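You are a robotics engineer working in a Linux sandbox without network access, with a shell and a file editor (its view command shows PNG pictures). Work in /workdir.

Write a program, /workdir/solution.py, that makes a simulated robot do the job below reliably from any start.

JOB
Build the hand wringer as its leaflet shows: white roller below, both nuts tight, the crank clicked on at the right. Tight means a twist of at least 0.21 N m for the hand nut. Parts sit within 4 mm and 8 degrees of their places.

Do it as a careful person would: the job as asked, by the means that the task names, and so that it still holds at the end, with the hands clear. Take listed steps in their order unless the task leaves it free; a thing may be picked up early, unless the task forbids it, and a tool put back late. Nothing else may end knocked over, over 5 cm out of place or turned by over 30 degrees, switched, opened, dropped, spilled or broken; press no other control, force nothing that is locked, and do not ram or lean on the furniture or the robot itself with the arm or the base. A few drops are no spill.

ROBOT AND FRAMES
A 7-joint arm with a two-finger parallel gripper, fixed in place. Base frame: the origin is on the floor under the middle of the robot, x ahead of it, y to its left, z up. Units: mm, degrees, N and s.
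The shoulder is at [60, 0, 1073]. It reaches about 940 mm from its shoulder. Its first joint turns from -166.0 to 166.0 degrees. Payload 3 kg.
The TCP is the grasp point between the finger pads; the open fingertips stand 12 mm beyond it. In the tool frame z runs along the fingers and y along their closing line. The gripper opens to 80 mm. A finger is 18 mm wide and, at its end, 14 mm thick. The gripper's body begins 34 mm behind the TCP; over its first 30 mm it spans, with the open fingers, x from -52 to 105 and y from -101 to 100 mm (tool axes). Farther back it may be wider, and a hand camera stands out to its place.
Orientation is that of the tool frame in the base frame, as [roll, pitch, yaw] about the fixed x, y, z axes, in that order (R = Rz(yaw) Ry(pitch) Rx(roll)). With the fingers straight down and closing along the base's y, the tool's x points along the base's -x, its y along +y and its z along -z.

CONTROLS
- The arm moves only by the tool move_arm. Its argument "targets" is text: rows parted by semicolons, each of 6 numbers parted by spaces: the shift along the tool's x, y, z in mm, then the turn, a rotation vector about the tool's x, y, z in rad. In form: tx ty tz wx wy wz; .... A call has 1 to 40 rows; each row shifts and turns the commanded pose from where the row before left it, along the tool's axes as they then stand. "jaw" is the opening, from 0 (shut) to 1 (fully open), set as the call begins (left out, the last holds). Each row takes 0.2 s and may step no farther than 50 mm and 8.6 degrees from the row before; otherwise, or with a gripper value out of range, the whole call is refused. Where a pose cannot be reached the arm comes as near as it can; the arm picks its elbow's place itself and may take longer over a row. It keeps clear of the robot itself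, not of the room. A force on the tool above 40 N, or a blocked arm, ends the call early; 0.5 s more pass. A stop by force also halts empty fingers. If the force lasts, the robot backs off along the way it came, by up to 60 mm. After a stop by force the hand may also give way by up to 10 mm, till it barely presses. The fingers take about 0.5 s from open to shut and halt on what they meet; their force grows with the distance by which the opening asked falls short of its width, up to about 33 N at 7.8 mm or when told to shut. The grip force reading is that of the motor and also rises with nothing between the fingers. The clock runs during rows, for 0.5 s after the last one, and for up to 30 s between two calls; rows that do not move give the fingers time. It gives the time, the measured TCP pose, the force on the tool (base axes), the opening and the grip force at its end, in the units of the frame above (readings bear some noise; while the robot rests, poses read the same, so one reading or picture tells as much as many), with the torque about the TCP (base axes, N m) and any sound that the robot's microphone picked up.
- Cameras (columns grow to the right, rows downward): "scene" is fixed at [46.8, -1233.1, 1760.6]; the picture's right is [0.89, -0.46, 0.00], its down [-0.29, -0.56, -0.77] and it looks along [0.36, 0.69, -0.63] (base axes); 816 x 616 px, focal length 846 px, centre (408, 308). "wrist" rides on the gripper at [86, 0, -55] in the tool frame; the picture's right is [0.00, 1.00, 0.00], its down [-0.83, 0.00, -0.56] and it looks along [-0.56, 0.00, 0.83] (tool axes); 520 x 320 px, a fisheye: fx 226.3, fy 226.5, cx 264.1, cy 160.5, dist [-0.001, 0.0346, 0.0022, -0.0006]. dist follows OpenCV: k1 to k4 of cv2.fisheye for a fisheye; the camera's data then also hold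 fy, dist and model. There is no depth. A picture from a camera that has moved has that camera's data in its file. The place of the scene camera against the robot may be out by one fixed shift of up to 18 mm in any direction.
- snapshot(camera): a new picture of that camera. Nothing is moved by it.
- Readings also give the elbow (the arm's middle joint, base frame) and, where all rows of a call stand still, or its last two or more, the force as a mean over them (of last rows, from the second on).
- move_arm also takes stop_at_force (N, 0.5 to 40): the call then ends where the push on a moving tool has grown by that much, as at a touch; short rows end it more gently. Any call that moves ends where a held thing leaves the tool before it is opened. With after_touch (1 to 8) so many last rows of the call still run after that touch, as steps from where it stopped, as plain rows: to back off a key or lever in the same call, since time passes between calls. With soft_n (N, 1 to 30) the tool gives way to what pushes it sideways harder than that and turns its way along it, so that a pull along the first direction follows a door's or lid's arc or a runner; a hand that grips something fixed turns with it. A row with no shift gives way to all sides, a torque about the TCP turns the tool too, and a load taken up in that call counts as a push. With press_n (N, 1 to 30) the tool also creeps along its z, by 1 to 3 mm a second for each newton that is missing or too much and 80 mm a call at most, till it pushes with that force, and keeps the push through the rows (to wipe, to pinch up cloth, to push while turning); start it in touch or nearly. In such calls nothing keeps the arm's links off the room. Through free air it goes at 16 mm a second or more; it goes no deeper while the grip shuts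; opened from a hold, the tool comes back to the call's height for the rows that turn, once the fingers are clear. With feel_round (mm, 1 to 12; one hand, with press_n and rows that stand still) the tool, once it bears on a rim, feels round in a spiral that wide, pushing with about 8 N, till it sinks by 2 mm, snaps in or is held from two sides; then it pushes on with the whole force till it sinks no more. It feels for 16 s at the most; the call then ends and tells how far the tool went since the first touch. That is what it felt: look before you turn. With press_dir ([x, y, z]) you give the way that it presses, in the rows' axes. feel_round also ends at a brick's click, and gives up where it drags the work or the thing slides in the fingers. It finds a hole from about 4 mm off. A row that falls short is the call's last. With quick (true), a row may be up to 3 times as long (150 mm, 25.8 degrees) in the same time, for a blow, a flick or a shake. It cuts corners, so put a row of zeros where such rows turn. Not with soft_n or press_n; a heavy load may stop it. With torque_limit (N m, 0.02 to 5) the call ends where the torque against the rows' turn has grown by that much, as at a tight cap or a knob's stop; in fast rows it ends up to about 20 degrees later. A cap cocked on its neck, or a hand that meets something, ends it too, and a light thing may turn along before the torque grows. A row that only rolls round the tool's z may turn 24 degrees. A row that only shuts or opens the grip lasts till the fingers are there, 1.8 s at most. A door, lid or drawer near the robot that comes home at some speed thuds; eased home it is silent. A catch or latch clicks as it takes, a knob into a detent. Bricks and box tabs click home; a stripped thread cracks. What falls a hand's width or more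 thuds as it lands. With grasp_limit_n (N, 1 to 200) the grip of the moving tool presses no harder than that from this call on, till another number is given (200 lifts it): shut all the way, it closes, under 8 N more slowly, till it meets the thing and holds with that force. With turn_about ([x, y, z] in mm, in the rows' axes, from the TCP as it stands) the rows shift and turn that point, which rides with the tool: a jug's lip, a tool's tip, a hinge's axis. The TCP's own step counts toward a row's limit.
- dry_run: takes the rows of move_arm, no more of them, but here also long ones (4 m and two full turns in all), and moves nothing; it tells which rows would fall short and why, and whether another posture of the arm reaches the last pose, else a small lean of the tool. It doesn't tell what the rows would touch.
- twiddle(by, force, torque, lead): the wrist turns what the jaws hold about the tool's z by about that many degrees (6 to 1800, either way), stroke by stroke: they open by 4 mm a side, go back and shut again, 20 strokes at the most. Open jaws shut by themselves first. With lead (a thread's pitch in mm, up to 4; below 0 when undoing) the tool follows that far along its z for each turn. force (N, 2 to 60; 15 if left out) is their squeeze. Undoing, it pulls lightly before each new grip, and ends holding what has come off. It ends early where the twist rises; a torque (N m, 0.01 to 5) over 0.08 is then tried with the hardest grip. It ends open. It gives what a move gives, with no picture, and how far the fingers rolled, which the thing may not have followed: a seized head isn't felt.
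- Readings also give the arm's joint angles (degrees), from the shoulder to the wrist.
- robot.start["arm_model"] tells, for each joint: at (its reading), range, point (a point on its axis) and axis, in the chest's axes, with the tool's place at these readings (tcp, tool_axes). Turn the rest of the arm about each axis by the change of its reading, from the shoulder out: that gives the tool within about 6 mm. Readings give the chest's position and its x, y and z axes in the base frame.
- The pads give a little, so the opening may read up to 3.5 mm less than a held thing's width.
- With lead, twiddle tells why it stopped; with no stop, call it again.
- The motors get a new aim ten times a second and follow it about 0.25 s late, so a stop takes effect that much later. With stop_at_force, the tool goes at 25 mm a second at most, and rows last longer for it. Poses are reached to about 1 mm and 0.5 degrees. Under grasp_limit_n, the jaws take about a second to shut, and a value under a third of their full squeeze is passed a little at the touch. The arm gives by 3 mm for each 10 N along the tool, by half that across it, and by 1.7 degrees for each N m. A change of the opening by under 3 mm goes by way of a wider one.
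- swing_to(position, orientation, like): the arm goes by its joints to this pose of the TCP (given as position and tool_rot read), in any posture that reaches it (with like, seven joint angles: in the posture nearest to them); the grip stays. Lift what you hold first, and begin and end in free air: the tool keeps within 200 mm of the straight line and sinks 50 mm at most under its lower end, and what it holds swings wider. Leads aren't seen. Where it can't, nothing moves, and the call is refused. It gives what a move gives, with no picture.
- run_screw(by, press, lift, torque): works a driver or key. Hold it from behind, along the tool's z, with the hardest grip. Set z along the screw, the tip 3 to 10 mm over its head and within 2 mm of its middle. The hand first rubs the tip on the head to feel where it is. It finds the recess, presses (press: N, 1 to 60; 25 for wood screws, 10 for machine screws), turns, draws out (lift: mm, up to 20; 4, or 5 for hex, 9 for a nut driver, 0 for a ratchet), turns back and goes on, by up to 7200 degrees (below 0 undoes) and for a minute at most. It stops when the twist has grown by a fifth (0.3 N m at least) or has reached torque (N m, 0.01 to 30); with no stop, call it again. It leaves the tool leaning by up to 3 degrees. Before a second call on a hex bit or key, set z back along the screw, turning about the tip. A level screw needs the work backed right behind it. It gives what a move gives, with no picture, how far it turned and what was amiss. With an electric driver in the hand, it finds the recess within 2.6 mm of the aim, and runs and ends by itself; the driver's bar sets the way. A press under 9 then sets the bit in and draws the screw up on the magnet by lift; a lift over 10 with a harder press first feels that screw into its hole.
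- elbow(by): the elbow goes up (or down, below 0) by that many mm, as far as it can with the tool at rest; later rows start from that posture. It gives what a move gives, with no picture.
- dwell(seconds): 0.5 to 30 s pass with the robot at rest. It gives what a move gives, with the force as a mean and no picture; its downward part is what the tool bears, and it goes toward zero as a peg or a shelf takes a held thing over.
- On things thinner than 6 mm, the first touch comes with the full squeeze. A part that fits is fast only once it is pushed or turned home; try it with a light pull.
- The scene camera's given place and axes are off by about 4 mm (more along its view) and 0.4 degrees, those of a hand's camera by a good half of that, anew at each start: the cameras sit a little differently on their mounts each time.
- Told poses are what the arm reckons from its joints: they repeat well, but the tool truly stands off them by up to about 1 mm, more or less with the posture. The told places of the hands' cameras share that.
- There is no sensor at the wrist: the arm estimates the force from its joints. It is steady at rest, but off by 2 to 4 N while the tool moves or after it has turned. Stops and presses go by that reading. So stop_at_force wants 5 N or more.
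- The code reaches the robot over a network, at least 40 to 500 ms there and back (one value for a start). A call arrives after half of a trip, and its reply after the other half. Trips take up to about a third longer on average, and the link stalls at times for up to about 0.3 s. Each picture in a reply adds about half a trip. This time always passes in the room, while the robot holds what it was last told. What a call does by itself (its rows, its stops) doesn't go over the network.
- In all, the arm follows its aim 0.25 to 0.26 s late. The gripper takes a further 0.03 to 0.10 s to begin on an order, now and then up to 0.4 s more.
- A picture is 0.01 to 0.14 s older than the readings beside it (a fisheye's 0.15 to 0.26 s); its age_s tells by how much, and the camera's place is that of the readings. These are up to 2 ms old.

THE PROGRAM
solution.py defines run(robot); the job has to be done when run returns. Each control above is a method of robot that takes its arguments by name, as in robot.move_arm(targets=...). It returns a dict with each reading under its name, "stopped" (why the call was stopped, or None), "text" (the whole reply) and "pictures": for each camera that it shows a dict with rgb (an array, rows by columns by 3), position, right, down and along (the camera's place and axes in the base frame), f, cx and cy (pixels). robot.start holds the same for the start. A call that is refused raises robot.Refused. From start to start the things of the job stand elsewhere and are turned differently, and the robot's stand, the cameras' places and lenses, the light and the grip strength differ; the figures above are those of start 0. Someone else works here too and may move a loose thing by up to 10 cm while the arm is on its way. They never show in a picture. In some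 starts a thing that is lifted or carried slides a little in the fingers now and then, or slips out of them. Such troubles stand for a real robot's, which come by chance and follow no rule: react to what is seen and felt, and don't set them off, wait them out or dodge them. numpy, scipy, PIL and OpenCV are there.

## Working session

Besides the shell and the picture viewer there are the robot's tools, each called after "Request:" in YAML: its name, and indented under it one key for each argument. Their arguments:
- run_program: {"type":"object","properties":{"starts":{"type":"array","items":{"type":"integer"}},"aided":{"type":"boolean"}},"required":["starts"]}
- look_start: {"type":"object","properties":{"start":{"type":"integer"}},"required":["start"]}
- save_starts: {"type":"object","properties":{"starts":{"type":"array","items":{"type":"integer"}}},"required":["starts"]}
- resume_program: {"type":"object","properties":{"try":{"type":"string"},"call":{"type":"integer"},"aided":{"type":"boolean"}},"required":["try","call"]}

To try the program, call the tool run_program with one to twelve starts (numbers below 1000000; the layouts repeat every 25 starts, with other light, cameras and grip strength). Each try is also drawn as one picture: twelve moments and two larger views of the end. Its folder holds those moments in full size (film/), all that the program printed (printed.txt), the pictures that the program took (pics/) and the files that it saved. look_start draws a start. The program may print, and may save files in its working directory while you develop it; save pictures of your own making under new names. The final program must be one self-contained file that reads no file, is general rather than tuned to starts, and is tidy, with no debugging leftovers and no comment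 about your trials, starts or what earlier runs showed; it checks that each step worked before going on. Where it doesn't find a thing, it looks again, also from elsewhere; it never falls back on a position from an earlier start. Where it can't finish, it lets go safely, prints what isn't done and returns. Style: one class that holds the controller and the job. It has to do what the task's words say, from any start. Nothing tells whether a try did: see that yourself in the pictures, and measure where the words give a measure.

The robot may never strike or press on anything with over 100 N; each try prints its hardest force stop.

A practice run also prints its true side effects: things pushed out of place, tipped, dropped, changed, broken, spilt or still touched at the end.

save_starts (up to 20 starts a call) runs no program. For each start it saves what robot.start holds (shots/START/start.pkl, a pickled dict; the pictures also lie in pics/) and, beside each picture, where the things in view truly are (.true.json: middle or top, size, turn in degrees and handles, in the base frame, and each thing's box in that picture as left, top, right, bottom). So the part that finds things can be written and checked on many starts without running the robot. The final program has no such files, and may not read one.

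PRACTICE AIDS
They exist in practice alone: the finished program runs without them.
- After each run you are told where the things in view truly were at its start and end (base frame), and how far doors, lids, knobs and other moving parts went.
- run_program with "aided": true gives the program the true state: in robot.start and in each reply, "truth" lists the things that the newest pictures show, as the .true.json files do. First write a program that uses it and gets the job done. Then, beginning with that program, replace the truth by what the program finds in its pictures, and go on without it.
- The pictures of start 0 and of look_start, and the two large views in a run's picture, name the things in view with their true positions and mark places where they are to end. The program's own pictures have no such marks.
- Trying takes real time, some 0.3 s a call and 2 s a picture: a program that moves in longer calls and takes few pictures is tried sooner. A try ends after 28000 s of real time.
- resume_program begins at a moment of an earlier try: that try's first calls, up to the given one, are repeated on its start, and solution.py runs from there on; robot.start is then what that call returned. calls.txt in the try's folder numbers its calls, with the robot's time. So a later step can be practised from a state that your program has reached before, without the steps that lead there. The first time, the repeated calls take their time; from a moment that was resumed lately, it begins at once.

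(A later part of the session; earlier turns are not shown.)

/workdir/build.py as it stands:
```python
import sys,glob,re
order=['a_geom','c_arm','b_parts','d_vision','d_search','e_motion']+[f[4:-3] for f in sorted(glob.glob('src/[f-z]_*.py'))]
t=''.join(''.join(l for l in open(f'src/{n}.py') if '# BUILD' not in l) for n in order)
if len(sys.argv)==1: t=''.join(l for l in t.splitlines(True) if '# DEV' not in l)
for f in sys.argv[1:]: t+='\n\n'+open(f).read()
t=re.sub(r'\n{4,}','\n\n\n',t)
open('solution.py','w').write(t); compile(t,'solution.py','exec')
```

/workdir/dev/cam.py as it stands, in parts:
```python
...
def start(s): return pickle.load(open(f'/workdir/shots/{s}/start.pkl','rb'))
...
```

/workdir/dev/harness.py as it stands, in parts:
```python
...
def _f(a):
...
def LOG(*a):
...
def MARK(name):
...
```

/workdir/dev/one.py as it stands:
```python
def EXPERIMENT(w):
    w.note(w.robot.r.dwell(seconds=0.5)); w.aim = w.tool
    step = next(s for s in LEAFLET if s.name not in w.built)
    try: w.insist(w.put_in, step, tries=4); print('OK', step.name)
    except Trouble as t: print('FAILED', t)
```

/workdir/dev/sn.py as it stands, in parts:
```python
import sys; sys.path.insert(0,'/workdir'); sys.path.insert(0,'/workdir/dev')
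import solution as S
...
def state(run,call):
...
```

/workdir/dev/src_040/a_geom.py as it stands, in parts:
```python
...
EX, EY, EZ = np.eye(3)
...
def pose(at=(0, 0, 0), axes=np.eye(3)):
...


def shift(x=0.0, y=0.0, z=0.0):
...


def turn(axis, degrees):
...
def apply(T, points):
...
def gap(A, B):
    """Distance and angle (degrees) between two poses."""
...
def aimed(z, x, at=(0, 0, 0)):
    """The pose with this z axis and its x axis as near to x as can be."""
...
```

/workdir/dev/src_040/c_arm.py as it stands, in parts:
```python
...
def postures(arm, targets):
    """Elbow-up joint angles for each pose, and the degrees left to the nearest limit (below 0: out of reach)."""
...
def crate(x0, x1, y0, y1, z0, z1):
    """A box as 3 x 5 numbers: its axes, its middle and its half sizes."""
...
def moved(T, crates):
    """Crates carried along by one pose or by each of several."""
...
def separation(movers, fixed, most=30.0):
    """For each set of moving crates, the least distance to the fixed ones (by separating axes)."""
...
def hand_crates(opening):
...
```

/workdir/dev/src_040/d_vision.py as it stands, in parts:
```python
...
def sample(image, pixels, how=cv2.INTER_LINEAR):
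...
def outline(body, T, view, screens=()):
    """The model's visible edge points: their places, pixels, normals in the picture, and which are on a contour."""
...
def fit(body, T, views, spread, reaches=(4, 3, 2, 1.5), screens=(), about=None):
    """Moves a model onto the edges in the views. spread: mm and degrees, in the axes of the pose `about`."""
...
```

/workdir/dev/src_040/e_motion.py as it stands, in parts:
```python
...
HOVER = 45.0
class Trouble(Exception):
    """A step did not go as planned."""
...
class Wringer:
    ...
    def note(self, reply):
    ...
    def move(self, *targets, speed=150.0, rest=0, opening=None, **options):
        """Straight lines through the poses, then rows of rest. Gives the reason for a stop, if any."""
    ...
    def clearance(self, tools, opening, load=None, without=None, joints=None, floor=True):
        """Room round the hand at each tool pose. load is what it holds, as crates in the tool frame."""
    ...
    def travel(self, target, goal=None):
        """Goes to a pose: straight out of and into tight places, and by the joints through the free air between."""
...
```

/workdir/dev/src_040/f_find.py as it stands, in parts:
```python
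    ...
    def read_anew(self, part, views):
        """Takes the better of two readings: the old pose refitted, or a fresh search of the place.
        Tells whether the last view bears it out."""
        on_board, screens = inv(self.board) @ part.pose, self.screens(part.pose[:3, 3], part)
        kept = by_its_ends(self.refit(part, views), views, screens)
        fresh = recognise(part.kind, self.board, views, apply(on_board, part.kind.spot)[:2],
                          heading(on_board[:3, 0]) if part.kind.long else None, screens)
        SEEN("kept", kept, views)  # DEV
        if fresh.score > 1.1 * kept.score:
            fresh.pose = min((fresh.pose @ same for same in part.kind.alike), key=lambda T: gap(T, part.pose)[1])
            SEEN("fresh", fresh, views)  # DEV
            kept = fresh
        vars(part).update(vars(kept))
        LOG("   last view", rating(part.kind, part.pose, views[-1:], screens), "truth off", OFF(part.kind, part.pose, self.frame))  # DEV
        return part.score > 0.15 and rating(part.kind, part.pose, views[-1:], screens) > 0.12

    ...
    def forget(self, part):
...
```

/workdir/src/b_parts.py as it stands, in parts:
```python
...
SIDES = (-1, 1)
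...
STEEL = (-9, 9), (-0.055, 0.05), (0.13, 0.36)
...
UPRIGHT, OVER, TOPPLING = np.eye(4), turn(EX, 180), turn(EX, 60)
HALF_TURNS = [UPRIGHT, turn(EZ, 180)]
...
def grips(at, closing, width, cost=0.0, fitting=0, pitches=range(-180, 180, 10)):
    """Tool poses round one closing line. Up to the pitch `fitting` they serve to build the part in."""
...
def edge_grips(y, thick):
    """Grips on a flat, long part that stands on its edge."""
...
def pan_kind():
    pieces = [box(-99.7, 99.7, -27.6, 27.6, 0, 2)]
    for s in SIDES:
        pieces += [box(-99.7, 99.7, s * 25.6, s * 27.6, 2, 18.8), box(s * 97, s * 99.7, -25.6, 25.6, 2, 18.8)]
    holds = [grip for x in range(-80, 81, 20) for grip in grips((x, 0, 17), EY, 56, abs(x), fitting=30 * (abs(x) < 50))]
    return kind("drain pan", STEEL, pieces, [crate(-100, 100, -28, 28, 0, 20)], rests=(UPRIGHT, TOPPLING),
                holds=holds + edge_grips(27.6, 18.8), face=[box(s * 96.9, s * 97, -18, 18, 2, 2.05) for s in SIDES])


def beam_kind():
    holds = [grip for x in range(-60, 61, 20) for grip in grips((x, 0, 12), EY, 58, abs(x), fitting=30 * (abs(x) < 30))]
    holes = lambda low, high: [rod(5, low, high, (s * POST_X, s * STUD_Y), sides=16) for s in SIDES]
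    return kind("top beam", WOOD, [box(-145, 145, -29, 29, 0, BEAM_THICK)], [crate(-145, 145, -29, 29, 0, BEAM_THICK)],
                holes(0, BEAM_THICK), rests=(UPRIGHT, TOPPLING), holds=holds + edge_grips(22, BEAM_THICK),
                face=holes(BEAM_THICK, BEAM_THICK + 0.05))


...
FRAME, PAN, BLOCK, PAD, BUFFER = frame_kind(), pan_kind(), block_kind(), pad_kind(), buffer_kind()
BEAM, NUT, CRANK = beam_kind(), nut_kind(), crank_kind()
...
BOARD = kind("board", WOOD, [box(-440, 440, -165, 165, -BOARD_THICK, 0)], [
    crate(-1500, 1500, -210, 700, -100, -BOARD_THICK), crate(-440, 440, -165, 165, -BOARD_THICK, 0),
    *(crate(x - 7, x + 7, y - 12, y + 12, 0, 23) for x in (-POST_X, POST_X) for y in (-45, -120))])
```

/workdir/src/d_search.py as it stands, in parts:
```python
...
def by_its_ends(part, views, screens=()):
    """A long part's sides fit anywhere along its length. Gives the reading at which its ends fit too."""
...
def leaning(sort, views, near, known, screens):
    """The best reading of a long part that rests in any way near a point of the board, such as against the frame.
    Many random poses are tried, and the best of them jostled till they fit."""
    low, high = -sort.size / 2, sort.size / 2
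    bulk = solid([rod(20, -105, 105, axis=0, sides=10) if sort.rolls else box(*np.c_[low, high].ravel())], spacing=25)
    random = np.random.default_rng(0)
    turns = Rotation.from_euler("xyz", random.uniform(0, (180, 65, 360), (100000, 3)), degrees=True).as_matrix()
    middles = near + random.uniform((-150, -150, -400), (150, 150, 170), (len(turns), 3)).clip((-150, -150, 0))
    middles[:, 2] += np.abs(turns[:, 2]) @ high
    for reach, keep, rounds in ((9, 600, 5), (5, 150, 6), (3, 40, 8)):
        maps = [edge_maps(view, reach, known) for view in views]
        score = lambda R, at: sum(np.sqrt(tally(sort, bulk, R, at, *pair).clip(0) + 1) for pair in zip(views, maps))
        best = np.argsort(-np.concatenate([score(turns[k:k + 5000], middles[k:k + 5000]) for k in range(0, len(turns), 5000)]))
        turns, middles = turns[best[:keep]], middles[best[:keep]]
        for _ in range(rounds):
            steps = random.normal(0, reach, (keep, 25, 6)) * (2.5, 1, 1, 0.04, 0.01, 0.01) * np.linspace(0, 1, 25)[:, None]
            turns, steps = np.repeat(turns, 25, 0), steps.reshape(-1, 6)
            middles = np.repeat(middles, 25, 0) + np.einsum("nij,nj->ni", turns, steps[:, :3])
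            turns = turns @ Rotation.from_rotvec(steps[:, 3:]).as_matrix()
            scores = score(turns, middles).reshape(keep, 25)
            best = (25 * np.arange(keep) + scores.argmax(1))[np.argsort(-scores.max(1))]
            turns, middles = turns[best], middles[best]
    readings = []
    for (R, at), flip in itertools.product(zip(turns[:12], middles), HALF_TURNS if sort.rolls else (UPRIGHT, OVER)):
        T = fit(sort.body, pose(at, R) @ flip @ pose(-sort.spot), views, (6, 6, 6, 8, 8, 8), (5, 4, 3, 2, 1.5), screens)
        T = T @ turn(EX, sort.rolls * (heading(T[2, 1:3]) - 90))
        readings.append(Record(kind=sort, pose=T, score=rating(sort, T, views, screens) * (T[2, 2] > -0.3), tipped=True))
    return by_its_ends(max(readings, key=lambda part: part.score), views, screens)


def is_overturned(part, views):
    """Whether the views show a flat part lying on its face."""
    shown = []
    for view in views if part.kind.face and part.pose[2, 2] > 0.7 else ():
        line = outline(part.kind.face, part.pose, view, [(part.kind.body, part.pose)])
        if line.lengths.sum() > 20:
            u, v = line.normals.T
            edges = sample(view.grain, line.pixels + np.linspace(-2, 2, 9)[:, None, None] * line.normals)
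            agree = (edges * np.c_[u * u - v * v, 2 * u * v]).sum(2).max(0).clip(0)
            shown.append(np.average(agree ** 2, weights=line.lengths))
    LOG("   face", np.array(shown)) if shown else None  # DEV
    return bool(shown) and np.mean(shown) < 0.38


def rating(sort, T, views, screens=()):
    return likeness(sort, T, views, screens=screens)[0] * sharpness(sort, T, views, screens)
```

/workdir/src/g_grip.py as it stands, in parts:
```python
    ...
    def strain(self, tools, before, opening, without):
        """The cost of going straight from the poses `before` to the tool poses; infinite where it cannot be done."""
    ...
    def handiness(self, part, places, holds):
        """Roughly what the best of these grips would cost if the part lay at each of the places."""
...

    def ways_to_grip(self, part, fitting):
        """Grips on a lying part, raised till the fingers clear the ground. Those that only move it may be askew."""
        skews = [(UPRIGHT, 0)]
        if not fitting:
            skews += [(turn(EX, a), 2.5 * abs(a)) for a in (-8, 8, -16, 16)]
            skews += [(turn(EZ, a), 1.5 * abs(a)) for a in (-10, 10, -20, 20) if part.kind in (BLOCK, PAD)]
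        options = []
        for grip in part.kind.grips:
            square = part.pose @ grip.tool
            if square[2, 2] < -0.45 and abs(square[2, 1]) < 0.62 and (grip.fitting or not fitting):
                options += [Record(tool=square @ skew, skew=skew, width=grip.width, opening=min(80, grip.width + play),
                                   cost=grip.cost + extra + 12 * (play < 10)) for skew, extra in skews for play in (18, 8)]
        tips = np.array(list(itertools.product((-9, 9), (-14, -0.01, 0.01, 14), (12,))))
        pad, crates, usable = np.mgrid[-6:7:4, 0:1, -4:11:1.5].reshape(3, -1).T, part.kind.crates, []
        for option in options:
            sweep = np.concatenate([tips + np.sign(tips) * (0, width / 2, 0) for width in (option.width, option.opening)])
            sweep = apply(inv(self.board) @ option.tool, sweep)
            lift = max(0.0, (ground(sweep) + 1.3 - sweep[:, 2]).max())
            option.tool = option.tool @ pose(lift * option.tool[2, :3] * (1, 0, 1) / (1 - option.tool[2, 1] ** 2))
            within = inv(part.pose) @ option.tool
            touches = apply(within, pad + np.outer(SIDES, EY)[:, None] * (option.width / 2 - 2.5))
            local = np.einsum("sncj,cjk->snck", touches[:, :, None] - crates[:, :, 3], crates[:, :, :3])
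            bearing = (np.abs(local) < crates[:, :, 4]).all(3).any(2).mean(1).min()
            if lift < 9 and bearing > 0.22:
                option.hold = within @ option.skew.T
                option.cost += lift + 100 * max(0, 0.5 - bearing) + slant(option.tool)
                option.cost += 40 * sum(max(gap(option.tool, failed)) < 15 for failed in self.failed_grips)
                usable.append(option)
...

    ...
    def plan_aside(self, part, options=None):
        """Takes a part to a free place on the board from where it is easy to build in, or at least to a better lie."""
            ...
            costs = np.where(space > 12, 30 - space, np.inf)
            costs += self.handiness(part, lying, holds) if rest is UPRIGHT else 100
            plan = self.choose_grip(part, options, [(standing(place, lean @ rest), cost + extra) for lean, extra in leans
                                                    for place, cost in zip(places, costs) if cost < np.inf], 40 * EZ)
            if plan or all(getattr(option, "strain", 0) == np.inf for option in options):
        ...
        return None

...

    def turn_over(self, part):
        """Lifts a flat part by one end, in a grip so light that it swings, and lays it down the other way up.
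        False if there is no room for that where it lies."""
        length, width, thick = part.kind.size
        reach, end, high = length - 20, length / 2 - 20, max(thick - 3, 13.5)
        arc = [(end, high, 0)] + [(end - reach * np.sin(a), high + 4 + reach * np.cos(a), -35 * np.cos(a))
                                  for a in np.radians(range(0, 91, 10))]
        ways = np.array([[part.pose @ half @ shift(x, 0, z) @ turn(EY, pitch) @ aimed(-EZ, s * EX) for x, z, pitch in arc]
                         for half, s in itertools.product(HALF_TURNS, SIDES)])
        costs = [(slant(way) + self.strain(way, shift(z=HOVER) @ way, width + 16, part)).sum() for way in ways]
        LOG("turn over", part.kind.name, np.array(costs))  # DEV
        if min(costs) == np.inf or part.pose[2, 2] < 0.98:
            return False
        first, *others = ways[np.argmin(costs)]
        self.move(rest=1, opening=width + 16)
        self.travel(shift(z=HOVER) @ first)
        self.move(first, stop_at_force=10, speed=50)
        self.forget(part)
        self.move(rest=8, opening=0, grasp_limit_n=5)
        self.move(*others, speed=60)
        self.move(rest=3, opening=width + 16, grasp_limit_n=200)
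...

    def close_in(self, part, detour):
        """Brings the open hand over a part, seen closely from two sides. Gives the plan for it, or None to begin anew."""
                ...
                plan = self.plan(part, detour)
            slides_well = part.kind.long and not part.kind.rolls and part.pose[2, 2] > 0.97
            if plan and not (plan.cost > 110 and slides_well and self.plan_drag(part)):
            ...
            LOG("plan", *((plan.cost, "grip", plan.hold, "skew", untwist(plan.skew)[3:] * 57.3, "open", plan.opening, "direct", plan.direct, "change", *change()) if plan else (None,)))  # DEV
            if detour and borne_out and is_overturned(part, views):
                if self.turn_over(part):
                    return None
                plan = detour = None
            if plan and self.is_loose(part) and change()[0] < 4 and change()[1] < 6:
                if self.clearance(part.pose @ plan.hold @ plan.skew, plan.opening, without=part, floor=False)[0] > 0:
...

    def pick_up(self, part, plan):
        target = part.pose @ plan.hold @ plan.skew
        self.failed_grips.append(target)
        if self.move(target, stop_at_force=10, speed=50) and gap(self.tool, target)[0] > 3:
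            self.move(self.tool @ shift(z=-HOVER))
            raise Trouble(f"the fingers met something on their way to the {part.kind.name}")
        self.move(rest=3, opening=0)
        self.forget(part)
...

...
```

```bash
cd /workdir && grep "c134 \|c185 " runs/040_start420/log.txt | cut -c1-330; python - <<'E'
import sys,re; sys.path.insert(0,'/workdir/dev'); from sub import sub
sub('b_parts','''    holds = [grip for x in range(-80, 81, 20) for grip in grips((x, 0, 17), EY, 56, abs(x), fitting=30 * (abs(x) < 50))]
    return kind("drain pan", STEEL, pieces, [crate(-100, 100, -28, 28, 0, 20)], rests=(UPRIGHT, TOPPLING),''',
'''    holds = [grip for x in range(-80, 81, 20) for z in (17, 2)
             for grip in grips((x, 0, z), EY, 56, abs(x), fitting=30 * (abs(x) < 50 and z > 2))]
    return kind("drain pan", STEEL, pieces, [crate(-100, 100, -28, 28, 0, 20)], rests=(UPRIGHT, OVER, TOPPLING),''',
'''    holds = [grip for x in range(-60, 61, 20) for grip in grips((x, 0, 12), EY, 58, abs(x), fitting=30 * (abs(x) < 30))]''',
'''    holds = [grip for x in range(-60, 61, 20) for z in (12, 2)
             for grip in grips((x, 0, z), EY, 58, abs(x), fitting=30 * (abs(x) < 30 and z > 2))]''',
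'rests=(UPRIGHT, TOPPLING), holds=holds + edge_grips(22','rests=(UPRIGHT, OVER, TOPPLING), holds=holds + edge_grips(22')
s=open('src/d_search.py').read()
a=s.index('def is_overturned'); b=s.index('def rating(')
s=s[:a]+'''def shows_face(sort, T, views):
    """How clearly the views show the marks on a flat part's face, from 0 to 1."""
    shown = []
    for view in views:
        line = outline(sort.face, T, view, [(sort.body, T)])
        if line.lengths.sum() > 20:
            u, v = line.normals.T
            edges = sample(view.grain, line.pixels + np.linspace(-2, 2, 9)[:, None, None] * line.normals)
            agree = (edges * np.c_[u * u - v * v, 2 * u * v]).sum(2).max(0).clip(0)
            shown.append(np.average(agree ** 2, weights=line.lengths))
    LOG("   face", np.array(shown))  # DEV
    return np.mean(shown or 1)


def by_its_face(part, views, screens):
    """A flat part's outline fits either way up. Gives the reading that agrees with the marks on its face."""
    sort = part.kind
    for _ in range(2 if sort.face and abs(part.pose[2, 2]) > 0.7 else 0):
        other = part.pose @ shift(z=sort.size[2]) @ OVER
        if (shows_face(sort, max(part.pose, other, key=lambda T: T[2, 2]), views) > 0.38) == (part.pose[2, 2] > 0):
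            break
        T = fit(sort.body, other, views, (5, 5, 4, 8, 3, 3), (7, 5, 3, 2, 1.5), screens)
        part = by_its_ends(Record(kind=sort, pose=T, score=rating(sort, T, views, screens), tipped=True), views, screens)
    return part


'''+s[b:]
open('src/d_search.py','w').write(s)
sub('d_search','score=rating(sort, T, views, screens) * (T[2, 2] > -0.3), tipped=True))','score=rating(sort, T, views, screens), tipped=True))',
'''    return by_its_ends(max(readings, key=lambda part: part.score), views, screens)''','''    return by_its_face(by_its_ends(max(readings, key=lambda part: part.score), views, screens), views, screens)''')
sub('f_find','''        vars(part).update(vars(kept))
''','''        vars(part).update(vars(by_its_face(kept, views, screens)))
''')
s=open('src/g_grip.py').read()
a=s.index('    def turn_over'); b=s.index('    def close_in(')
s=s[:a]+'''    def turn_over(self, part):
        """Turns a flat part end over end. False if there is no room for that where it lies."""
        (cost,), ((first, *others),) = self.ways_to_turn(part, [part.pose])
        LOG("turn over", part.kind.name, cost)  # DEV
        if cost == np.inf:
            return False
        opening = part.kind.size[1] + 16
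        self.move(rest=1, opening=opening)
        self.travel(first @ shift(z=-HOVER))
        MARK("turning")  # DEV
        self.reach_for(part, first)
        self.forget(part)
        self.move(rest=8, opening=0, grasp_limit_n=8)
        if abs(self.width - part.kind.size[1]) < 3:
            self.move(*others, speed=25, stop_at_force=15)
        self.move(rest=3, opening=opening, grasp_limit_n=200)
        self.move(self.aim @ shift(z=-HOVER))
        return True

'''+s[b:]
open('src/g_grip.py','w').write(s)
sub('g_grip','''            if detour and borne_out and is_overturned(part, views):
                if self.turn_over(part):
                    return None
                plan = detour = None
''','''            if borne_out and part.kind.face and part.pose[2, 2] < -0.99 and self.turn_over(part):
                return None
''','''not part.kind.rolls and part.pose[2, 2] > 0.97''','''not part.kind.rolls and abs(part.pose[2, 2]) > 0.97''',
'''    def pick_up(self, part, plan):
        target = part.pose @ plan.hold @ plan.skew
        self.failed_grips.append(target)
        if self.move(target, stop_at_force=10, speed=50) and gap(self.tool, target)[0] > 3:
            self.move(self.tool @ shift(z=-HOVER))
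            raise Trouble(f"the fingers met something on their way to the {part.kind.name}")
''','''    def reach_for(self, part, target):
        if self.move(target, stop_at_force=10, speed=50) and gap(self.tool, target)[0] > 3:
            self.move(self.tool @ shift(z=-HOVER))
            raise Trouble(f"the fingers met something on their way to the {part.kind.name}")

    def pick_up(self, part, plan):
        target = part.pose @ plan.hold @ plan.skew
        self.failed_grips.append(target)
        self.reach_for(part, target)
''',
'''    def ways_to_grip(self, part, fitting):''','''    def ways_to_turn(self, part, places):
        """For each place of a flat part that lies on its face, the cost and the tool poses of turning it over there:
        the hand lifts one end and leans it past upright, then the board swings it round as the hand comes down."""
        length, width, thick = part.kind.size
        reach, end, high = length - 20, length / 2 - 20, max(thick - 3, 16)
        arc = [shift(end + reach * min(np.cos(a), 0), 0, reach * np.sin(a) + 1 + (high - 1) * abs(np.cos(a)))
               @ turn(EY, np.interp(np.degrees(a), (0, 100, 130, 180), (45, -55, -55, 0)))
               for a in np.radians(range(0, 181, 10))]
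        ways = np.array([[place @ shift(z=thick) @ OVER @ half @ arc @ aimed(-EZ, -EX) for half in HALF_TURNS]
                         for place in places])
        tools = ways[:, :, [0, 5, 10, 13, 16, 18]].reshape(-1, 4, 4)
        costs = self.strain(tools, tools @ shift(z=-20), width + 16, part).reshape(len(ways), 2, -1).sum(2)
        return costs.min(1), ways[np.arange(len(ways)), costs.argmin(1)]

    def ways_to_grip(self, part, fitting):''',
'''            costs += self.handiness(part, lying, holds) if rest is UPRIGHT else 100
''','''            costs += self.handiness(part, lying, holds) if rest is UPRIGHT else 100
            costs += self.ways_to_turn(part, lying)[0] if rest is OVER and sort.face else 0
''')
E
python build.py dev/harness.py dev/one.py; cd dev; export OMP_NUM_THREADS=1 OPENBLAS_NUM_THREADS=1; cat > q2.py <<'E'
from sn import *
w=state('035_start420',53)
for kind in (PAN,BEAM):
    part=Record(kind=kind,pose=w.frame@shift(-307,-2,kind.size[2])@OVER)
    places=[w.frame@shift(x,y,kind.size[2])@turn(EZ,a)@OVER for x,y in ((-310,0),(-360,0)) for a in range(0,180,30)]
    t=time.time(); c,ways=w.ways_to_turn(part,places); print(c,time.time()-t)
    print(separation(moved(ways[0], hand_crates(72)), moved(w.board, BOARD.crates[:2])))
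    t=time.time(); p=w.plan_aside(part); print(p and (p.cost,S._f(inv(w.frame)@p.end)),time.time()-t)
E
python q2.py
```

```text
   c134 t285 move_  [-220.8 -4.07 85.4] F [-1.30 0.60 1.40] w 45.20 {'stopped': 'stopped in row 38: the held thing left the tool; the commanded pose is now the measured one', 'stopped in row 38': 'the held thing left the tool; the commanded pose is now the measured one'} 
   c185 t386 move_  [-230.2 -3.17 82.1] F [-3.20 -0.40 -1.10] w 45.80 {'stopped': 'stopped in row 39: the held thing left the tool; the commanded pose is now the measured one', 'stopped in row 39': 'the held thing left the tool; the commanded pose is now the measured one'} 
[inf inf inf inf inf inf inf inf inf inf inf inf] 0.14087772369384766
[ 1.15 30.   30.   30.   30.   30.   30.   30.   30.   30.   30.   30.   30.   30.   30.   30.   30.   30.    4.01]
(np.float64(104.04389081147431), '[-398.7 -3.67 18.8 180.0 0.00 -180.0]') 3.1716835498809814
[inf inf inf inf inf inf inf inf inf inf inf inf] 0.13068437576293945
[ 1.15 30.   30.   30.   30.   30.   30.   30.   30.   30.   30.   30.   30.   30.   30.   30.   30.   30.    7.33]
None 2.278456926345825
```

```bash
cd /workdir/dev; export OMP_NUM_THREADS=1 OPENBLAS_NUM_THREADS=1; cat > q2.py <<'E'
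from sn import *
w=state('035_start420',53)
for kind in (PAN,):
    part=Record(kind=kind,pose=w.frame@shift(-307,-2,kind.size[2])@OVER)
    length, width, thick = part.kind.size
    reach, end, high = length - 20, length / 2 - 20, max(thick - 3, 16)
    arc = [shift(end + reach * min(np.cos(a), 0), 0, reach * np.sin(a) + 1 + (high - 1) * abs(np.cos(a)))
               @ turn(EY, np.interp(np.degrees(a), (0, 100, 130, 180), (45, -55, -55, 0)))
               for a in np.radians(range(0, 181, 10))]
    for a in range(0,360,30):
      for s in SIDES:
        tools=(w.frame@shift(-320,0,0)@turn(EZ,a)@arc@aimed(-EZ,s*EX))[[0,5,10,13,16,18]]
        print(a,s,w.strain(tools,tools@shift(z=-20),72,part).round(),postures(w.arm,tools)[1].round(),w.clearance(tools,72,floor=False).round())
E
python q2.py
```

```text
0 -1 [inf  0. inf inf inf 11.] [ 52.  17. -15. -15. -11.   8.] [-35.  30.  30.  30.  30.  22.]
0 1 [inf  0.  0.  0.  0.  0.] [52. 65. 62. 51. 55. 52.] [-35.  17.  30.  30.  30.  22.]
30 -1 [inf  0. inf inf 14.  0.] [ 35.  48.  -9. -14.   6.  37.] [-23.  30.  30.  30.  30.   7.]
30 1 [inf  0.  0.  0.  0.  0.] [35. 67. 67. 66. 63. 58.] [-31.  30.  30.  30.  30.   7.]
60 -1 [inf  0. inf inf  0.  5.] [-78.  63.  -8. -14.  22.  53.] [-16.  30.  30.  30.  30.   6.]
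60 1 [inf  0.  0.  0.  0.  5.] [-78.  63.  61.  51.  48.  53.] [-18.  30.  30.  30.  30.   6.]
90 -1 [inf  0. inf inf 12.  1.] [-114.   60.    0.  -57.   36.   48.] [ 8. 30. 30. 30. 22.  7.]
90 1 [inf  0.  3.  1. 12.  1.] [-114.   41.   24.   15.   36.   44.] [ 7. 30. 30. 30. 22.  7.]
120 -1 [inf  0. inf inf  9. 17.] [-112.   60.    0.  -55.   39.   48.] [30. 30. 30. 30. 24.  4.]
120 1 [inf  4.  0.  0. 11. 27.] [-112.   12.   33.   24.   18.    9.] [30. 30. 30. 30. 24.  4.]
150 -1 [inf  0.  0. 29. inf inf] [-66.  63.  61.  52.  50.  55.] [30. 30. 30.  1. -9. -6.]
150 1 [inf inf  0. 29. inf inf] [-66. -15.  61.  52.  39.  -6.] [30. 30. 30.  1. -9. -6.]
180 -1 [11.  0.  0. 22. inf inf] [39. 68. 68. 65. 64. 57.] [ 5. 30. 30. 11. -1. -1.]
180 1 [inf  0.  0.  0.  0. 20.] [-11.  15.  67.  65.  55.  25.] [ 5. 30. 30. 11.  7. 10.]
210 -1 [19.  0.  0.  0. inf inf] [54. 63. 60. 45. 53. 51.] [ 3. 30. 30. 10. -3. 11.]
210 1 [inf  0.  0.  0. inf inf] [-12.  45.  60.  45.  53.  51.] [-8. 30. 30. 18. -3. 15.]
240 -1 [inf  0.  0. inf  0. inf] [ 55.  57.  39. -56.  31.  44.] [-10.  30.  30.  30.  29.  20.]
240 1 [inf  0.  0. inf  0. inf] [ -5.  57.  39. -56.  31.  44.] [-1. 30. 30. 30. 30. 30.]
270 -1 [inf  0. inf inf inf  0.] [  11.   42.   18. -102.  -17.   40.] [-10.  30.  30.  30.  30.  30.]
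270 1 [inf  0. inf inf inf  0.] [ -66.   53.   18. -102.  -17.   41.] [-1. 30. 30. 30. 30. 30.]
300 -1 [inf  6. inf inf inf  2.] [ 20.  11.  13. -99.   2.  14.] [-15.  30.  30.  30.  30.  30.]
300 1 [inf  0. inf inf inf  0.] [-59.  54.  21. -99.   2.  41.] [-17.  30.  30.  30.  30.  30.]
330 -1 [inf inf inf inf inf inf] [ 56. -13.  -6. -36.  -4. -12.] [-31.  30.  30.  30.  30.  30.]
330 1 [inf  0.  0. inf  0.  0.] [ 56.  58.  42. -37.  35.  45.] [-23.  30.  30.  30.  30.  30.]
```

```bash
cd /workdir && python - <<'E'
import sys,re; sys.path.insert(0,'/workdir/dev'); from sub import sub
s=open('src/g_grip.py').read()
a=s.index('        arc = [shift(end + reach'); b=s.index('    def ways_to_grip(')
s=s[:a]+'''        arc = [shift(end + reach * min(np.cos(a), 0), 0, reach * np.sin(a) + 1 + (high - 1) * abs(np.cos(a)))
               @ turn(EY, np.interp(np.degrees(a), (0, 100, 130, 180), (0, -100, -100, -40)))
               for a in np.radians(range(0, 181, 10))]
        ways = [shift(z=thick) @ OVER @ half @ arc @ turn(EY, pitch) @ aimed(-EZ, s * EX)
                for half, pitch, s in itertools.product(HALF_TURNS, (28, 42), SIDES)]
        ways = np.array(places)[:, None, None] @ ways
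        costs = np.zeros(ways.shape[:2])
        for k in (0, 18, 13, 10, 16, 5):
            tools = ways[costs < np.inf, k]
            costs[costs < np.inf] += self.strain(tools, tools @ shift(z=-20), width + 16, part)
        return costs.min(1), ways[np.arange(len(ways)), costs.argmin(1)]

'''+s[b:]
open('src/g_grip.py','w').write(s)
E
python build.py dev/harness.py dev/one.py; grep "MARK top beam" runs/033*/log.txt; cd dev; export OMP_NUM_THREADS=1 OPENBLAS_NUM_THREADS=1; cat > q2.py <<'E'
from sn import *
import re,os
for path in sorted(glob.glob('/workdir/runs/033*')):
  for kind in (PAN,BEAM):
    call=int(re.search('MARK %s call (\d+)'%kind.name,open(path+'/log.txt').read())[1])
    w=state(os.path.basename(path),call)
    part=[p for p in w.loose if p.kind is kind][0]; part.pose=part.pose@shift(z=kind.size[2])@OVER
    c,ways=w.ways_to_turn(part,[part.pose])
    t=time.time(); p=w.plan_aside(part); print(kind.name,c,p and (round(p.cost),S._f(inv(w.frame)@p.end)),round(time.time()-t))
E
python q2.py
```

```text
runs/033_start205/log.txt:== MARK top beam call 363 cpu 159
runs/033_start206/log.txt:== MARK top beam call 404 cpu 179
runs/033_start207/log.txt:== MARK top beam call 376 cpu 165
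runs/033_start209/log.txt:== MARK top beam call 391 cpu 156
runs/033_start212/log.txt:== MARK top beam call 380 cpu 191
runs/033_start214/log.txt:== MARK top beam call 374 cpu 167
runs/033_start217/log.txt:== MARK top beam call 362 cpu 134
runs/033_start222/log.txt:== MARK top beam call 412 cpu 156
drain pan [inf] (159, '[-358.3 -126.3 18.8 180.0 -0.00 0.24]') 2
top beam [inf] (187, '[-318.1 -85.9 14.2 180.0 -0.00 150.3]') 1
drain pan [inf] None 1
top beam [inf] (103, '[401.5 -123.1 13.9 -180.0 0.00 120.0]') 1
drain pan [inf] None 3
top beam [inf] (141, '[-319.3 -163.5 13.9 -180.0 0.01 -180.0]') 2
drain pan [inf] None 2
top beam [inf] (135, '[361.5 -42.6 14.2 -180.0 0.00 90.1]') 1
drain pan [inf] (118, '[-319.1 -4.14 18.8 -180.0 -0.00 60.0]') 3
top beam [inf] (113, '[400.5 -125.8 13.9 180.0 0.01 89.8]') 1
drain pan [inf] None 3
top beam [inf] (114, '[399.7 -161.3 14.8 180.0 0.01 120.2]') 1
drain pan [inf] (101, '[-358.3 -83.4 18.8 180.0 -0.00 30.0]') 2
top beam [inf] (161, '[-317.8 -163.8 14.1 -180.0 -0.00 150.2]') 2
drain pan [inf] None 3
top beam [inf] (195, '[-398.6 -163.5 39.3 -180.0 10.0 60.0]') 2/workdir/dev/q2.py:5: SyntaxWarning: invalid escape sequence '\d'
  call=int(re.search('MARK %s call (\d+)'%kind.name,open(path+'/log.txt').read())[1])
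```

```bash
cd /workdir && sed -n 128,136p runs/040_start420/calls.txt | cut -c1-140; cp runs/035_start420/state_53.pkl /tmp/state_132.pkl; echo /tmp/state_132.pkl > resume.txt; cp /tmp/state_132.pkl /workdir/dev/state_132.pkl;  echo /workdir/dev/state_132.pkl > resume.txt; cat > dev/x2.py <<'E'
def EXPERIMENT(w):
    w.note(w.robot.r.dwell(seconds=0.5)); w.aim = start = w.tool
    for n in (3, 2, 1):
        w.move(rest=10, opening=0, grasp_limit_n=n)
        w.move(shift(z=60) @ start, speed=40, rest=3)
        w.robot.snapshot(camera='scene')
        w.move(start, speed=40)
        w.move(rest=3, opening=72)
E
python build.py dev/harness.py dev/x2.py
```

```text
128 266.9 s swing_to
129 267.3 s snapshot
130 269.5 s move_arm
131 270.7 s move_arm
132 271.5 s swing_to
133 273.9 s move_arm
134 277.2 s move_arm
135 285.4 s move_arm
136 286.8 s move_arm
```

Request:
resume_program:
  try: "040_start420"
  call: 132
  aided: true

```text
start 420: the program ran to its end; ended at 313 s after 16 calls; force stops 0; side effects: none; picture: runs/041_start420/film.png
truly, at the start (base frame, mm): drain pan middle [750.0, 178.0, 752.0], turned -133.0 degrees; bearing block middle [453.0, 137.0, 762.0], turned -165.0 degrees; bearing block middle [520.0, 24.0, 762.0], turned -17.0 degrees; bearing block middle [591.0, 52.0, 762.0], turned 0.0 degrees; bearing block middle [564.0, 292.0, 750.0], turned 75.0 degrees; pressure pad middle [542.0, 129.0, 755.0], turned -86.0 degrees; buffer middle [499.0, 283.0, 740.0], turned 0.0 degrees; pressure pad middle [446.0, 77.0, 755.0], turned 62.0 degrees; buffer middle [562.0, 218.0, 752.0], turned 88.0 degrees; drive roller middle [554.0, -193.0, 765.0], turned 0.0 degrees; top roller middle [479.0, -180.0, 765.0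], turned 0.0 degrees; top beam middle [580.0, -645.0, 747.0], turned -124.0 degrees; hand nut middle [733.0, -369.0, 750.0], turned 166.0 degrees; hand nut middle [739.0, -475.0, 750.0], turned 99.0 degrees; crank middle [571.0, -472.0, 771.0], turned -22.0 degrees; wringer board middle [599.0, -180.0, 747.0], turned -90.0 degrees
truly, at the end (base frame, mm): drain pan middle [680.0, 127.0, 752.0], turned -90.0 degrees; bearing block middle [453.0, 137.0, 762.0], turned -165.0 degrees; bearing block middle [520.0, 24.0, 762.0], turned -17.0 degrees; bearing block middle [591.0, 52.0, 762.0], turned 0.0 degrees; bearing block middle [564.0, 292.0, 750.0], turned 75.0 degrees; pressure pad middle [542.0, 129.0, 755.0], turned -86.0 degrees; buffer middle [499.0, 283.0, 740.0], turned 0.0 degrees; pressure pad middle [446.0, 77.0, 755.0], turned 62.0 degrees; buffer middle [562.0, 218.0, 752.0], turned 88.0 degrees; drive roller middle [554.0, -193.0, 765.0], turned 0.0 degrees; top roller middle [479.0, -180.0, 765.0], turned 0.0 degrees; wringer frame middle [684.0, -180.0, 835.0], turned -90.0 degrees; wringer board middle [599.0, -180.0, 747.0], turned -90.0 degrees; wringer leaflet middle [922.0, -169.0, 863.0], turned -100.0 degrees
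```

```bash
cd /workdir; cut -c1-170 runs/041_start420/log.txt; ls runs/041_start420/pics | tail -8; python - <<'E'
import cv2,glob,numpy as np
f=sorted(glob.glob('/workdir/runs/041_start420/pics/*scene.png'))[-3:]
cv2.imwrite('/workdir/v/a.png',np.hstack([cv2.resize(cv2.imread(x)[200:440,180:460],None,fx=1.5,fy=1.5) for x in f]))
E
```

```text
   c133 t280 move_ grasp_limit_n=3 jaw=0.00 [-387.8 -2.06 59.2] F [1.20 -0.70 1.10] w 0.00 g 15.20 {'mean force': [-0.08, -1.73, 0.68]} 
   c134 t282 move_  [-386.8 -2.32 119.0] F [1.80 0.50 2.90] w 0.00 {'mean force': [0.42, -1.76, 2.57]} 
   c136 t285 move_  [-387.2 -2.36 59.4] F [2.40 -0.10 0.90] w 0.00  
   c137 t286 move_ jaw=0.90 [-386.9 -2.36 59.5] F [1.30 -1.20 1.20] w 72.00 {'mean force': [-1.1, -1.41, 1.15]} 
   c138 t293 move_ grasp_limit_n=2 jaw=0.00 [-386.9 -2.36 59.5] F [1.80 -0.50 0.30] w 0.00 g 4.00 {'mean force': [-0.84, -1.08, 0.49]} 
   c139 t296 move_  [-387.0 -2.02 119.4] F [1.80 0.10 3.20] w 0.00 {'mean force': [-0.07, -1.3, 2.9]} 
   c141 t298 move_  [-387.2 -1.76 59.5] F [1.30 -0.90 1.30] w 0.00  
   c142 t300 move_ jaw=0.90 [-387.2 -1.86 59.4] F [1.00 -1.10 1.50] w 72.00 {'mean force': [-1.22, -0.87, 1.36]} 
   c143 t307 move_ grasp_limit_n=1 jaw=0.00 [-387.2 -1.86 59.4] F [1.80 -0.50 1.10] w 0.00 g 5.30 {'mean force': [-0.78, -1.14, 0.87]} 
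   c144 t310 move_  [-387.1 -2.42 119.4] F [1.70 -0.40 1.70] w 0.00 {'mean force': [-0.4, -1.77, 2.12]} 
   c146 t312 move_  [-387.3 -2.36 59.3] F [1.10 -0.70 2.00] w 0.00  
   c147 t313 move_ jaw=0.90 [-387.2 -2.56 59.1] F [1.40 -0.30 2.40] w 71.60 {'mean force': [-0.39, -1.27, 2.18]} 
165_scene.json
165_scene.png
170_scene.json
170_scene.png
175_scene.json
175_scene.png
```

View /workdir/v/a.png

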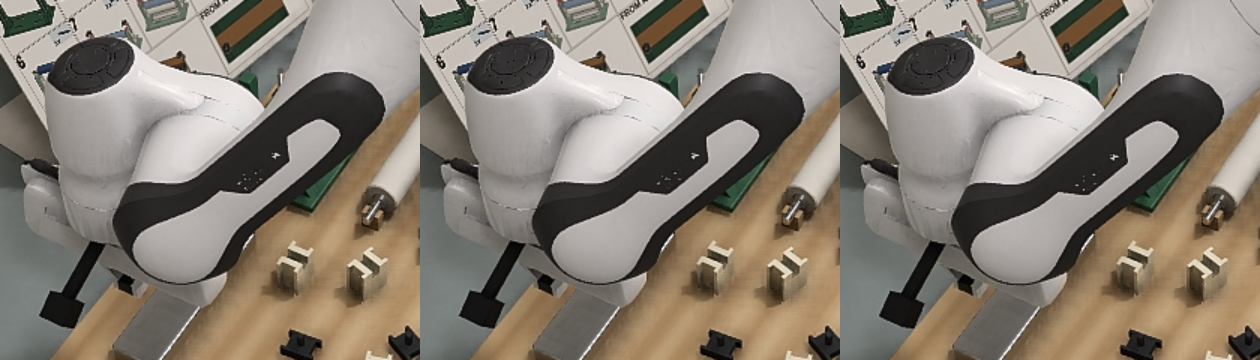

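```bash
cd /workdir && sed -i "s/w.robot.snapshot(camera='scene')/r = w.robot.snapshot(camera='scene'); LOG([(t['centre'], t['tilt']) for t in r['truth'] if 'pan' in t['name']])/" dev/x2.py && python build.py dev/harness.py dev/x2.py
```

```text
(no output)
```

Request:
resume_program:
  try: "040_start420"
  call: 133
  aided: true

```text
start 420: the program ran to its end; ended at 305 s after 16 calls; force stops 0; side effects: none; picture: runs/042_start420/film.png
truly, at the start (base frame, mm): drain pan middle [750.0, 178.0, 752.0], turned -133.0 degrees; bearing block middle [453.0, 137.0, 762.0], turned -165.0 degrees; bearing block middle [520.0, 24.0, 762.0], turned -17.0 degrees; bearing block middle [591.0, 52.0, 762.0], turned 0.0 degrees; bearing block middle [564.0, 292.0, 750.0], turned 75.0 degrees; pressure pad middle [542.0, 129.0, 755.0], turned -86.0 degrees; buffer middle [499.0, 283.0, 740.0], turned 0.0 degrees; pressure pad middle [446.0, 77.0, 755.0], turned 62.0 degrees; buffer middle [562.0, 218.0, 752.0], turned 88.0 degrees; drive roller middle [554.0, -193.0, 765.0], turned 0.0 degrees; top roller middle [479.0, -180.0, 765.0], turned 0.0 degrees; top beam middle [580.0, -645.0, 747.0], turned -124.0 degrees; hand nut middle [733.0, -369.0, 750.0], turned 166.0 degrees; hand nut middle [739.0, -475.0, 750.0], turned 99.0 degrees; crank middle [571.0, -472.0, 771.0], turned -22.0 degrees; wringer board middle [599.0, -180.0, 747.0], turned -90.0 degrees
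truly, at the end (base frame, mm): drain pan middle [682.0, 125.0, 752.0], turned -90.0 degrees; bearing block middle [453.0, 137.0, 762.0], turned -165.0 degrees; bearing block middle [520.0, 24.0, 762.0], turned -17.0 degrees; bearing block middle [591.0, 52.0, 762.0], turned 0.0 degrees; bearing block middle [564.0, 292.0, 750.0], turned 75.0 degrees; pressure pad middle [542.0, 129.0, 755.0], turned -86.0 degrees; buffer middle [499.0, 283.0, 740.0], turned 0.0 degrees; pressure pad middle [446.0, 77.0, 755.0], turned 62.0 degrees; buffer middle [562.0, 218.0, 752.0], turned 88.0 degrees; drive roller middle [554.0, -193.0, 765.0], turned 0.0 degrees; top roller middle [479.0, -180.0, 765.0], turned 0.0 degrees; top beam middle [580.0, -646.0, 747.0], turned -124.0 degrees; hand nut middle [739.0, -475.0, 750.0], turned 99.0 degrees; wringer frame middle [684.0, -180.0, 835.0], turned -90.0 degrees; wringer board middle [599.0, -180.0, 747.0], turned -90.0 degrees; wringer leaflet middle [922.0, -169.0, 863.0], turned -100.0 degrees
```

```bash
cd /workdir && cut -c1-120 runs/042_start420/log.txt; python - <<'E'
import cv2,glob,numpy as np
f=sorted(glob.glob('/workdir/runs/042_start420/pics/*scene.png'))[-3:]
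cv2.imwrite('/workdir/v/a.png',np.hstack([cv2.resize(cv2.imread(x)[240:480,180:460],None,fx=1.5,fy=1.5) for x in f]))
E
```

```text
   c133 t278 move_ grasp_limit_n=3 jaw=0.00 [-387.5 -2.32 14.9] F [-0.80 -2.00 1.10] w 56.20 g 2.90 {'mean force': [-1.8
   c134 t281 move_  [-387.0 -1.97 74.6] F [-0.20 0.50 1.60] w 56.00 {'mean force': [0.47, 0.42, 1.35]} 
[([683.0, 131.0, 784.0], 162)]
   c136 t284 move_  [-387.4 -2.02 15.8] F [-2.40 -0.51 6.00] w 56.20  
   c137 t285 move_ jaw=0.90 [-387.4 -2.32 14.4] F [-0.30 -1.90 1.30] w 72.20 {'mean force': [-1.11, 0.6, 2.5]} 
   c138 t289 move_ grasp_limit_n=2 jaw=0.00 [-387.5 -2.32 14.5] F [-1.20 -1.80 0.70] w 56.20 g 3.00 {'mean force': [-1.6
   c139 t291 move_  [-386.9 -2.27 74.3] F [0.90 -0.60 0.30] w 56.00 {'mean force': [-0.6, -0.68, 0.62]} 
[([683.0, 130.0, 784.0], 162)]
   c141 t294 move_  [-387.3 -1.62 15.7] F [0.40 -1.20 5.40] w 56.20  
   c142 t295 move_ jaw=0.90 [-386.7 -2.52 14.5] F [-1.10 -0.00 2.10] w 72.40 {'mean force': [0.0, 0.46, 2.5]} 
   c143 t299 move_ grasp_limit_n=1 jaw=0.00 [-386.7 -2.42 14.6] F [-1.10 -0.30 2.80] w 56.20 g 3.10 {'mean force': [-0.1
   c144 t302 move_  [-386.8 -2.07 74.7] F [-1.10 -0.90 0.60] w 56.00 {'mean force': [-0.91, 1.02, 0.65]} 
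[([683.0, 130.0, 784.0], 162)]
   c146 t304 move_  [-387.2 -2.12 15.3] F [-0.40 -0.90 3.50] w 56.20  
   c147 t305 move_ jaw=0.90 [-386.7 -2.72 14.6] F [0.00 -1.50 1.50] w 72.20 {'mean force': [-0.95, 0.43, 1.79]} 
```

View /workdir/v/a.png

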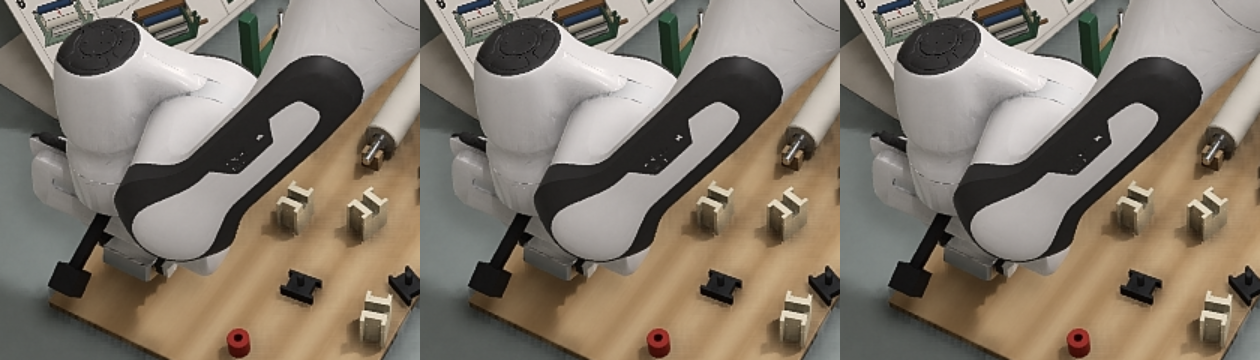

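```bash
cd /workdir && cat > dev/x2.py <<'E'
def EXPERIMENT(w):
    w.note(w.robot.r.dwell(seconds=0.5)); w.aim = start = w.tool
    def say():
        r = w.robot.snapshot(camera='wrist'); LOG([(apply(inv(w.frame), t['centre']), t['tilt']) for t in r['truth'] if 'pan' in t['name']])
    F = pose(start[:3, 3], w.frame[:3, :3])
    at = lambda x, z, p: F @ shift(x, 0, z) @ turn(EY, p) @ inv(F) @ start
    w.move(rest=10, opening=0, grasp_limit_n=2)
    w.move(at(0, 185, 0), speed=40, rest=3); say()
    w.move(at(0, 185, 30), speed=40, rest=3); say()
    w.move(at(0, 185, 55), speed=40, rest=3); say()
    for a in (20, 40, 60, 75, 90):
        w.move(at(180 * np.sin(np.radians(a)), 180 * np.cos(np.radians(a)), np.interp(a, (40, 90), (55, 0))), speed=40); say()
    w.move(rest=3, opening=72); say()
E
python build.py dev/harness.py dev/x2.py
```

```text
(no output)
```

Request:
resume_program:
  try: "040_start420"
  call: 133
  aided: true

```text
start 420: the program ran to its end; ended at 301 s after 20 calls; force stops 0; side effects: none; picture: runs/043_start420/film.png
truly, at the start (base frame, mm): drain pan middle [750.0, 178.0, 752.0], turned -133.0 degrees; bearing block middle [453.0, 137.0, 762.0], turned -165.0 degrees; bearing block middle [520.0, 24.0, 762.0], turned -17.0 degrees; bearing block middle [591.0, 52.0, 762.0], turned 0.0 degrees; bearing block middle [564.0, 292.0, 750.0], turned 75.0 degrees; pressure pad middle [542.0, 129.0, 755.0], turned -86.0 degrees; buffer middle [499.0, 283.0, 740.0], turned 0.0 degrees; pressure pad middle [446.0, 77.0, 755.0], turned 62.0 degrees; buffer middle [562.0, 218.0, 752.0], turned 88.0 degrees; drive roller middle [554.0, -193.0, 765.0], turned 0.0 degrees; top roller middle [479.0, -180.0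, 765.0], turned 0.0 degrees; top beam middle [580.0, -645.0, 747.0], turned -124.0 degrees; hand nut middle [733.0, -369.0, 750.0], turned 166.0 degrees; hand nut middle [739.0, -475.0, 750.0], turned 99.0 degrees; crank middle [571.0, -472.0, 771.0], turned -22.0 degrees; wringer board middle [599.0, -180.0, 747.0], turned -90.0 degrees
truly, at the end (base frame, mm): drain pan middle [680.0, 129.0, 752.0], turned 90.0 degrees; bearing block middle [453.0, 137.0, 762.0], turned -165.0 degrees; bearing block middle [520.0, 24.0, 762.0], turned -17.0 degrees; bearing block middle [591.0, 52.0, 762.0], turned 0.0 degrees; bearing block middle [564.0, 292.0, 750.0], turned 75.0 degrees; pressure pad middle [542.0, 129.0, 755.0], turned -86.0 degrees; buffer middle [499.0, 283.0, 740.0], turned 0.0 degrees; pressure pad middle [446.0, 77.0, 755.0], turned 62.0 degrees; buffer middle [562.0, 218.0, 752.0], turned 88.0 degrees; drive roller middle [554.0, -193.0, 765.0], turned 0.0 degrees; top roller middle [479.0, -180.0, 765.0], turned 0.0 degrees; wringer frame middle [684.0, -180.0, 835.0], turned -90.0 degrees; wringer board middle [599.0, -180.0, 747.0], turned -90.0 degrees; wringer leaflet middle [922.0, -169.0, 863.0], turned -100.0 degrees
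```

```bash
cd /workdir && cut -c1-110 runs/043_start420/log.txt
```

```text
   c133 t278 move_ grasp_limit_n=2 jaw=0.00 [-387.5 -2.32 14.9] F [-0.80 -2.00 1.10] w 56.20 g 2.90 {'mean for
   c134 t284 move_  [-386.5 -1.69 199.1] F [-0.60 -0.80 -0.30] w 56.00 {'mean force': [-0.49, 0.66, -0.38]} 
[(array([-387.21,    0.3 ,  100.67]), 96)]
   c136 t287 move_  [-387.1 -2.59 199.7] F [-2.10 -2.00 2.10] w 56.00 {'mean force': [-0.92, 1.9, 2.39]} 
[(array([-404.21,    0.3 ,  101.67]), 87)]
   c138 t289 move_  [-387.7 -2.49 200.5] F [-3.00 -0.30 2.50] w 56.00 {'mean force': [-0.81, 2.86, 3.05]} 
[(array([-408.21,   -0.7 ,  100.67]), 86)]
   c140 t291 move_  [-325.9 -2.77 184.3] F [-1.60 -0.70 4.50] w 56.00  
[(array([-374.21,   -0.69,   96.66]), 69)]
   c142 t293 move_  [-272.2 -3.04 152.8] F [-2.90 -0.51 5.40] w 56.00  
[(array([-344.21,   -0.68,   83.66]), 51)]
   c144 t295 move_  [-232.5 -2.29 105.2] F [-1.90 -1.20 4.40] w 56.00  
[(array([-325.22,   -1.65,   58.65]), 30)]
   c146 t297 move_  [-213.7 -2.85 61.3] F [-0.40 0.40 2.90] w 56.00  
[(array([-313.23,   -1.63,   33.65]), 14)]
   c148 t299 move_  [-207.7 -2.81 16.2] F [-0.30 0.59 5.60] w 56.20  
[(array([-309.23,   -2.61,    9.65]), 0)]
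   c150 t301 move_ jaw=0.90 [-207.7 -2.91 16.2] F [-1.60 -0.50 2.30] w 72.20 {'mean force': [-0.38, 1.09, 2.55
[(array([-309.23,   -3.61,    9.64]), 0)]
```

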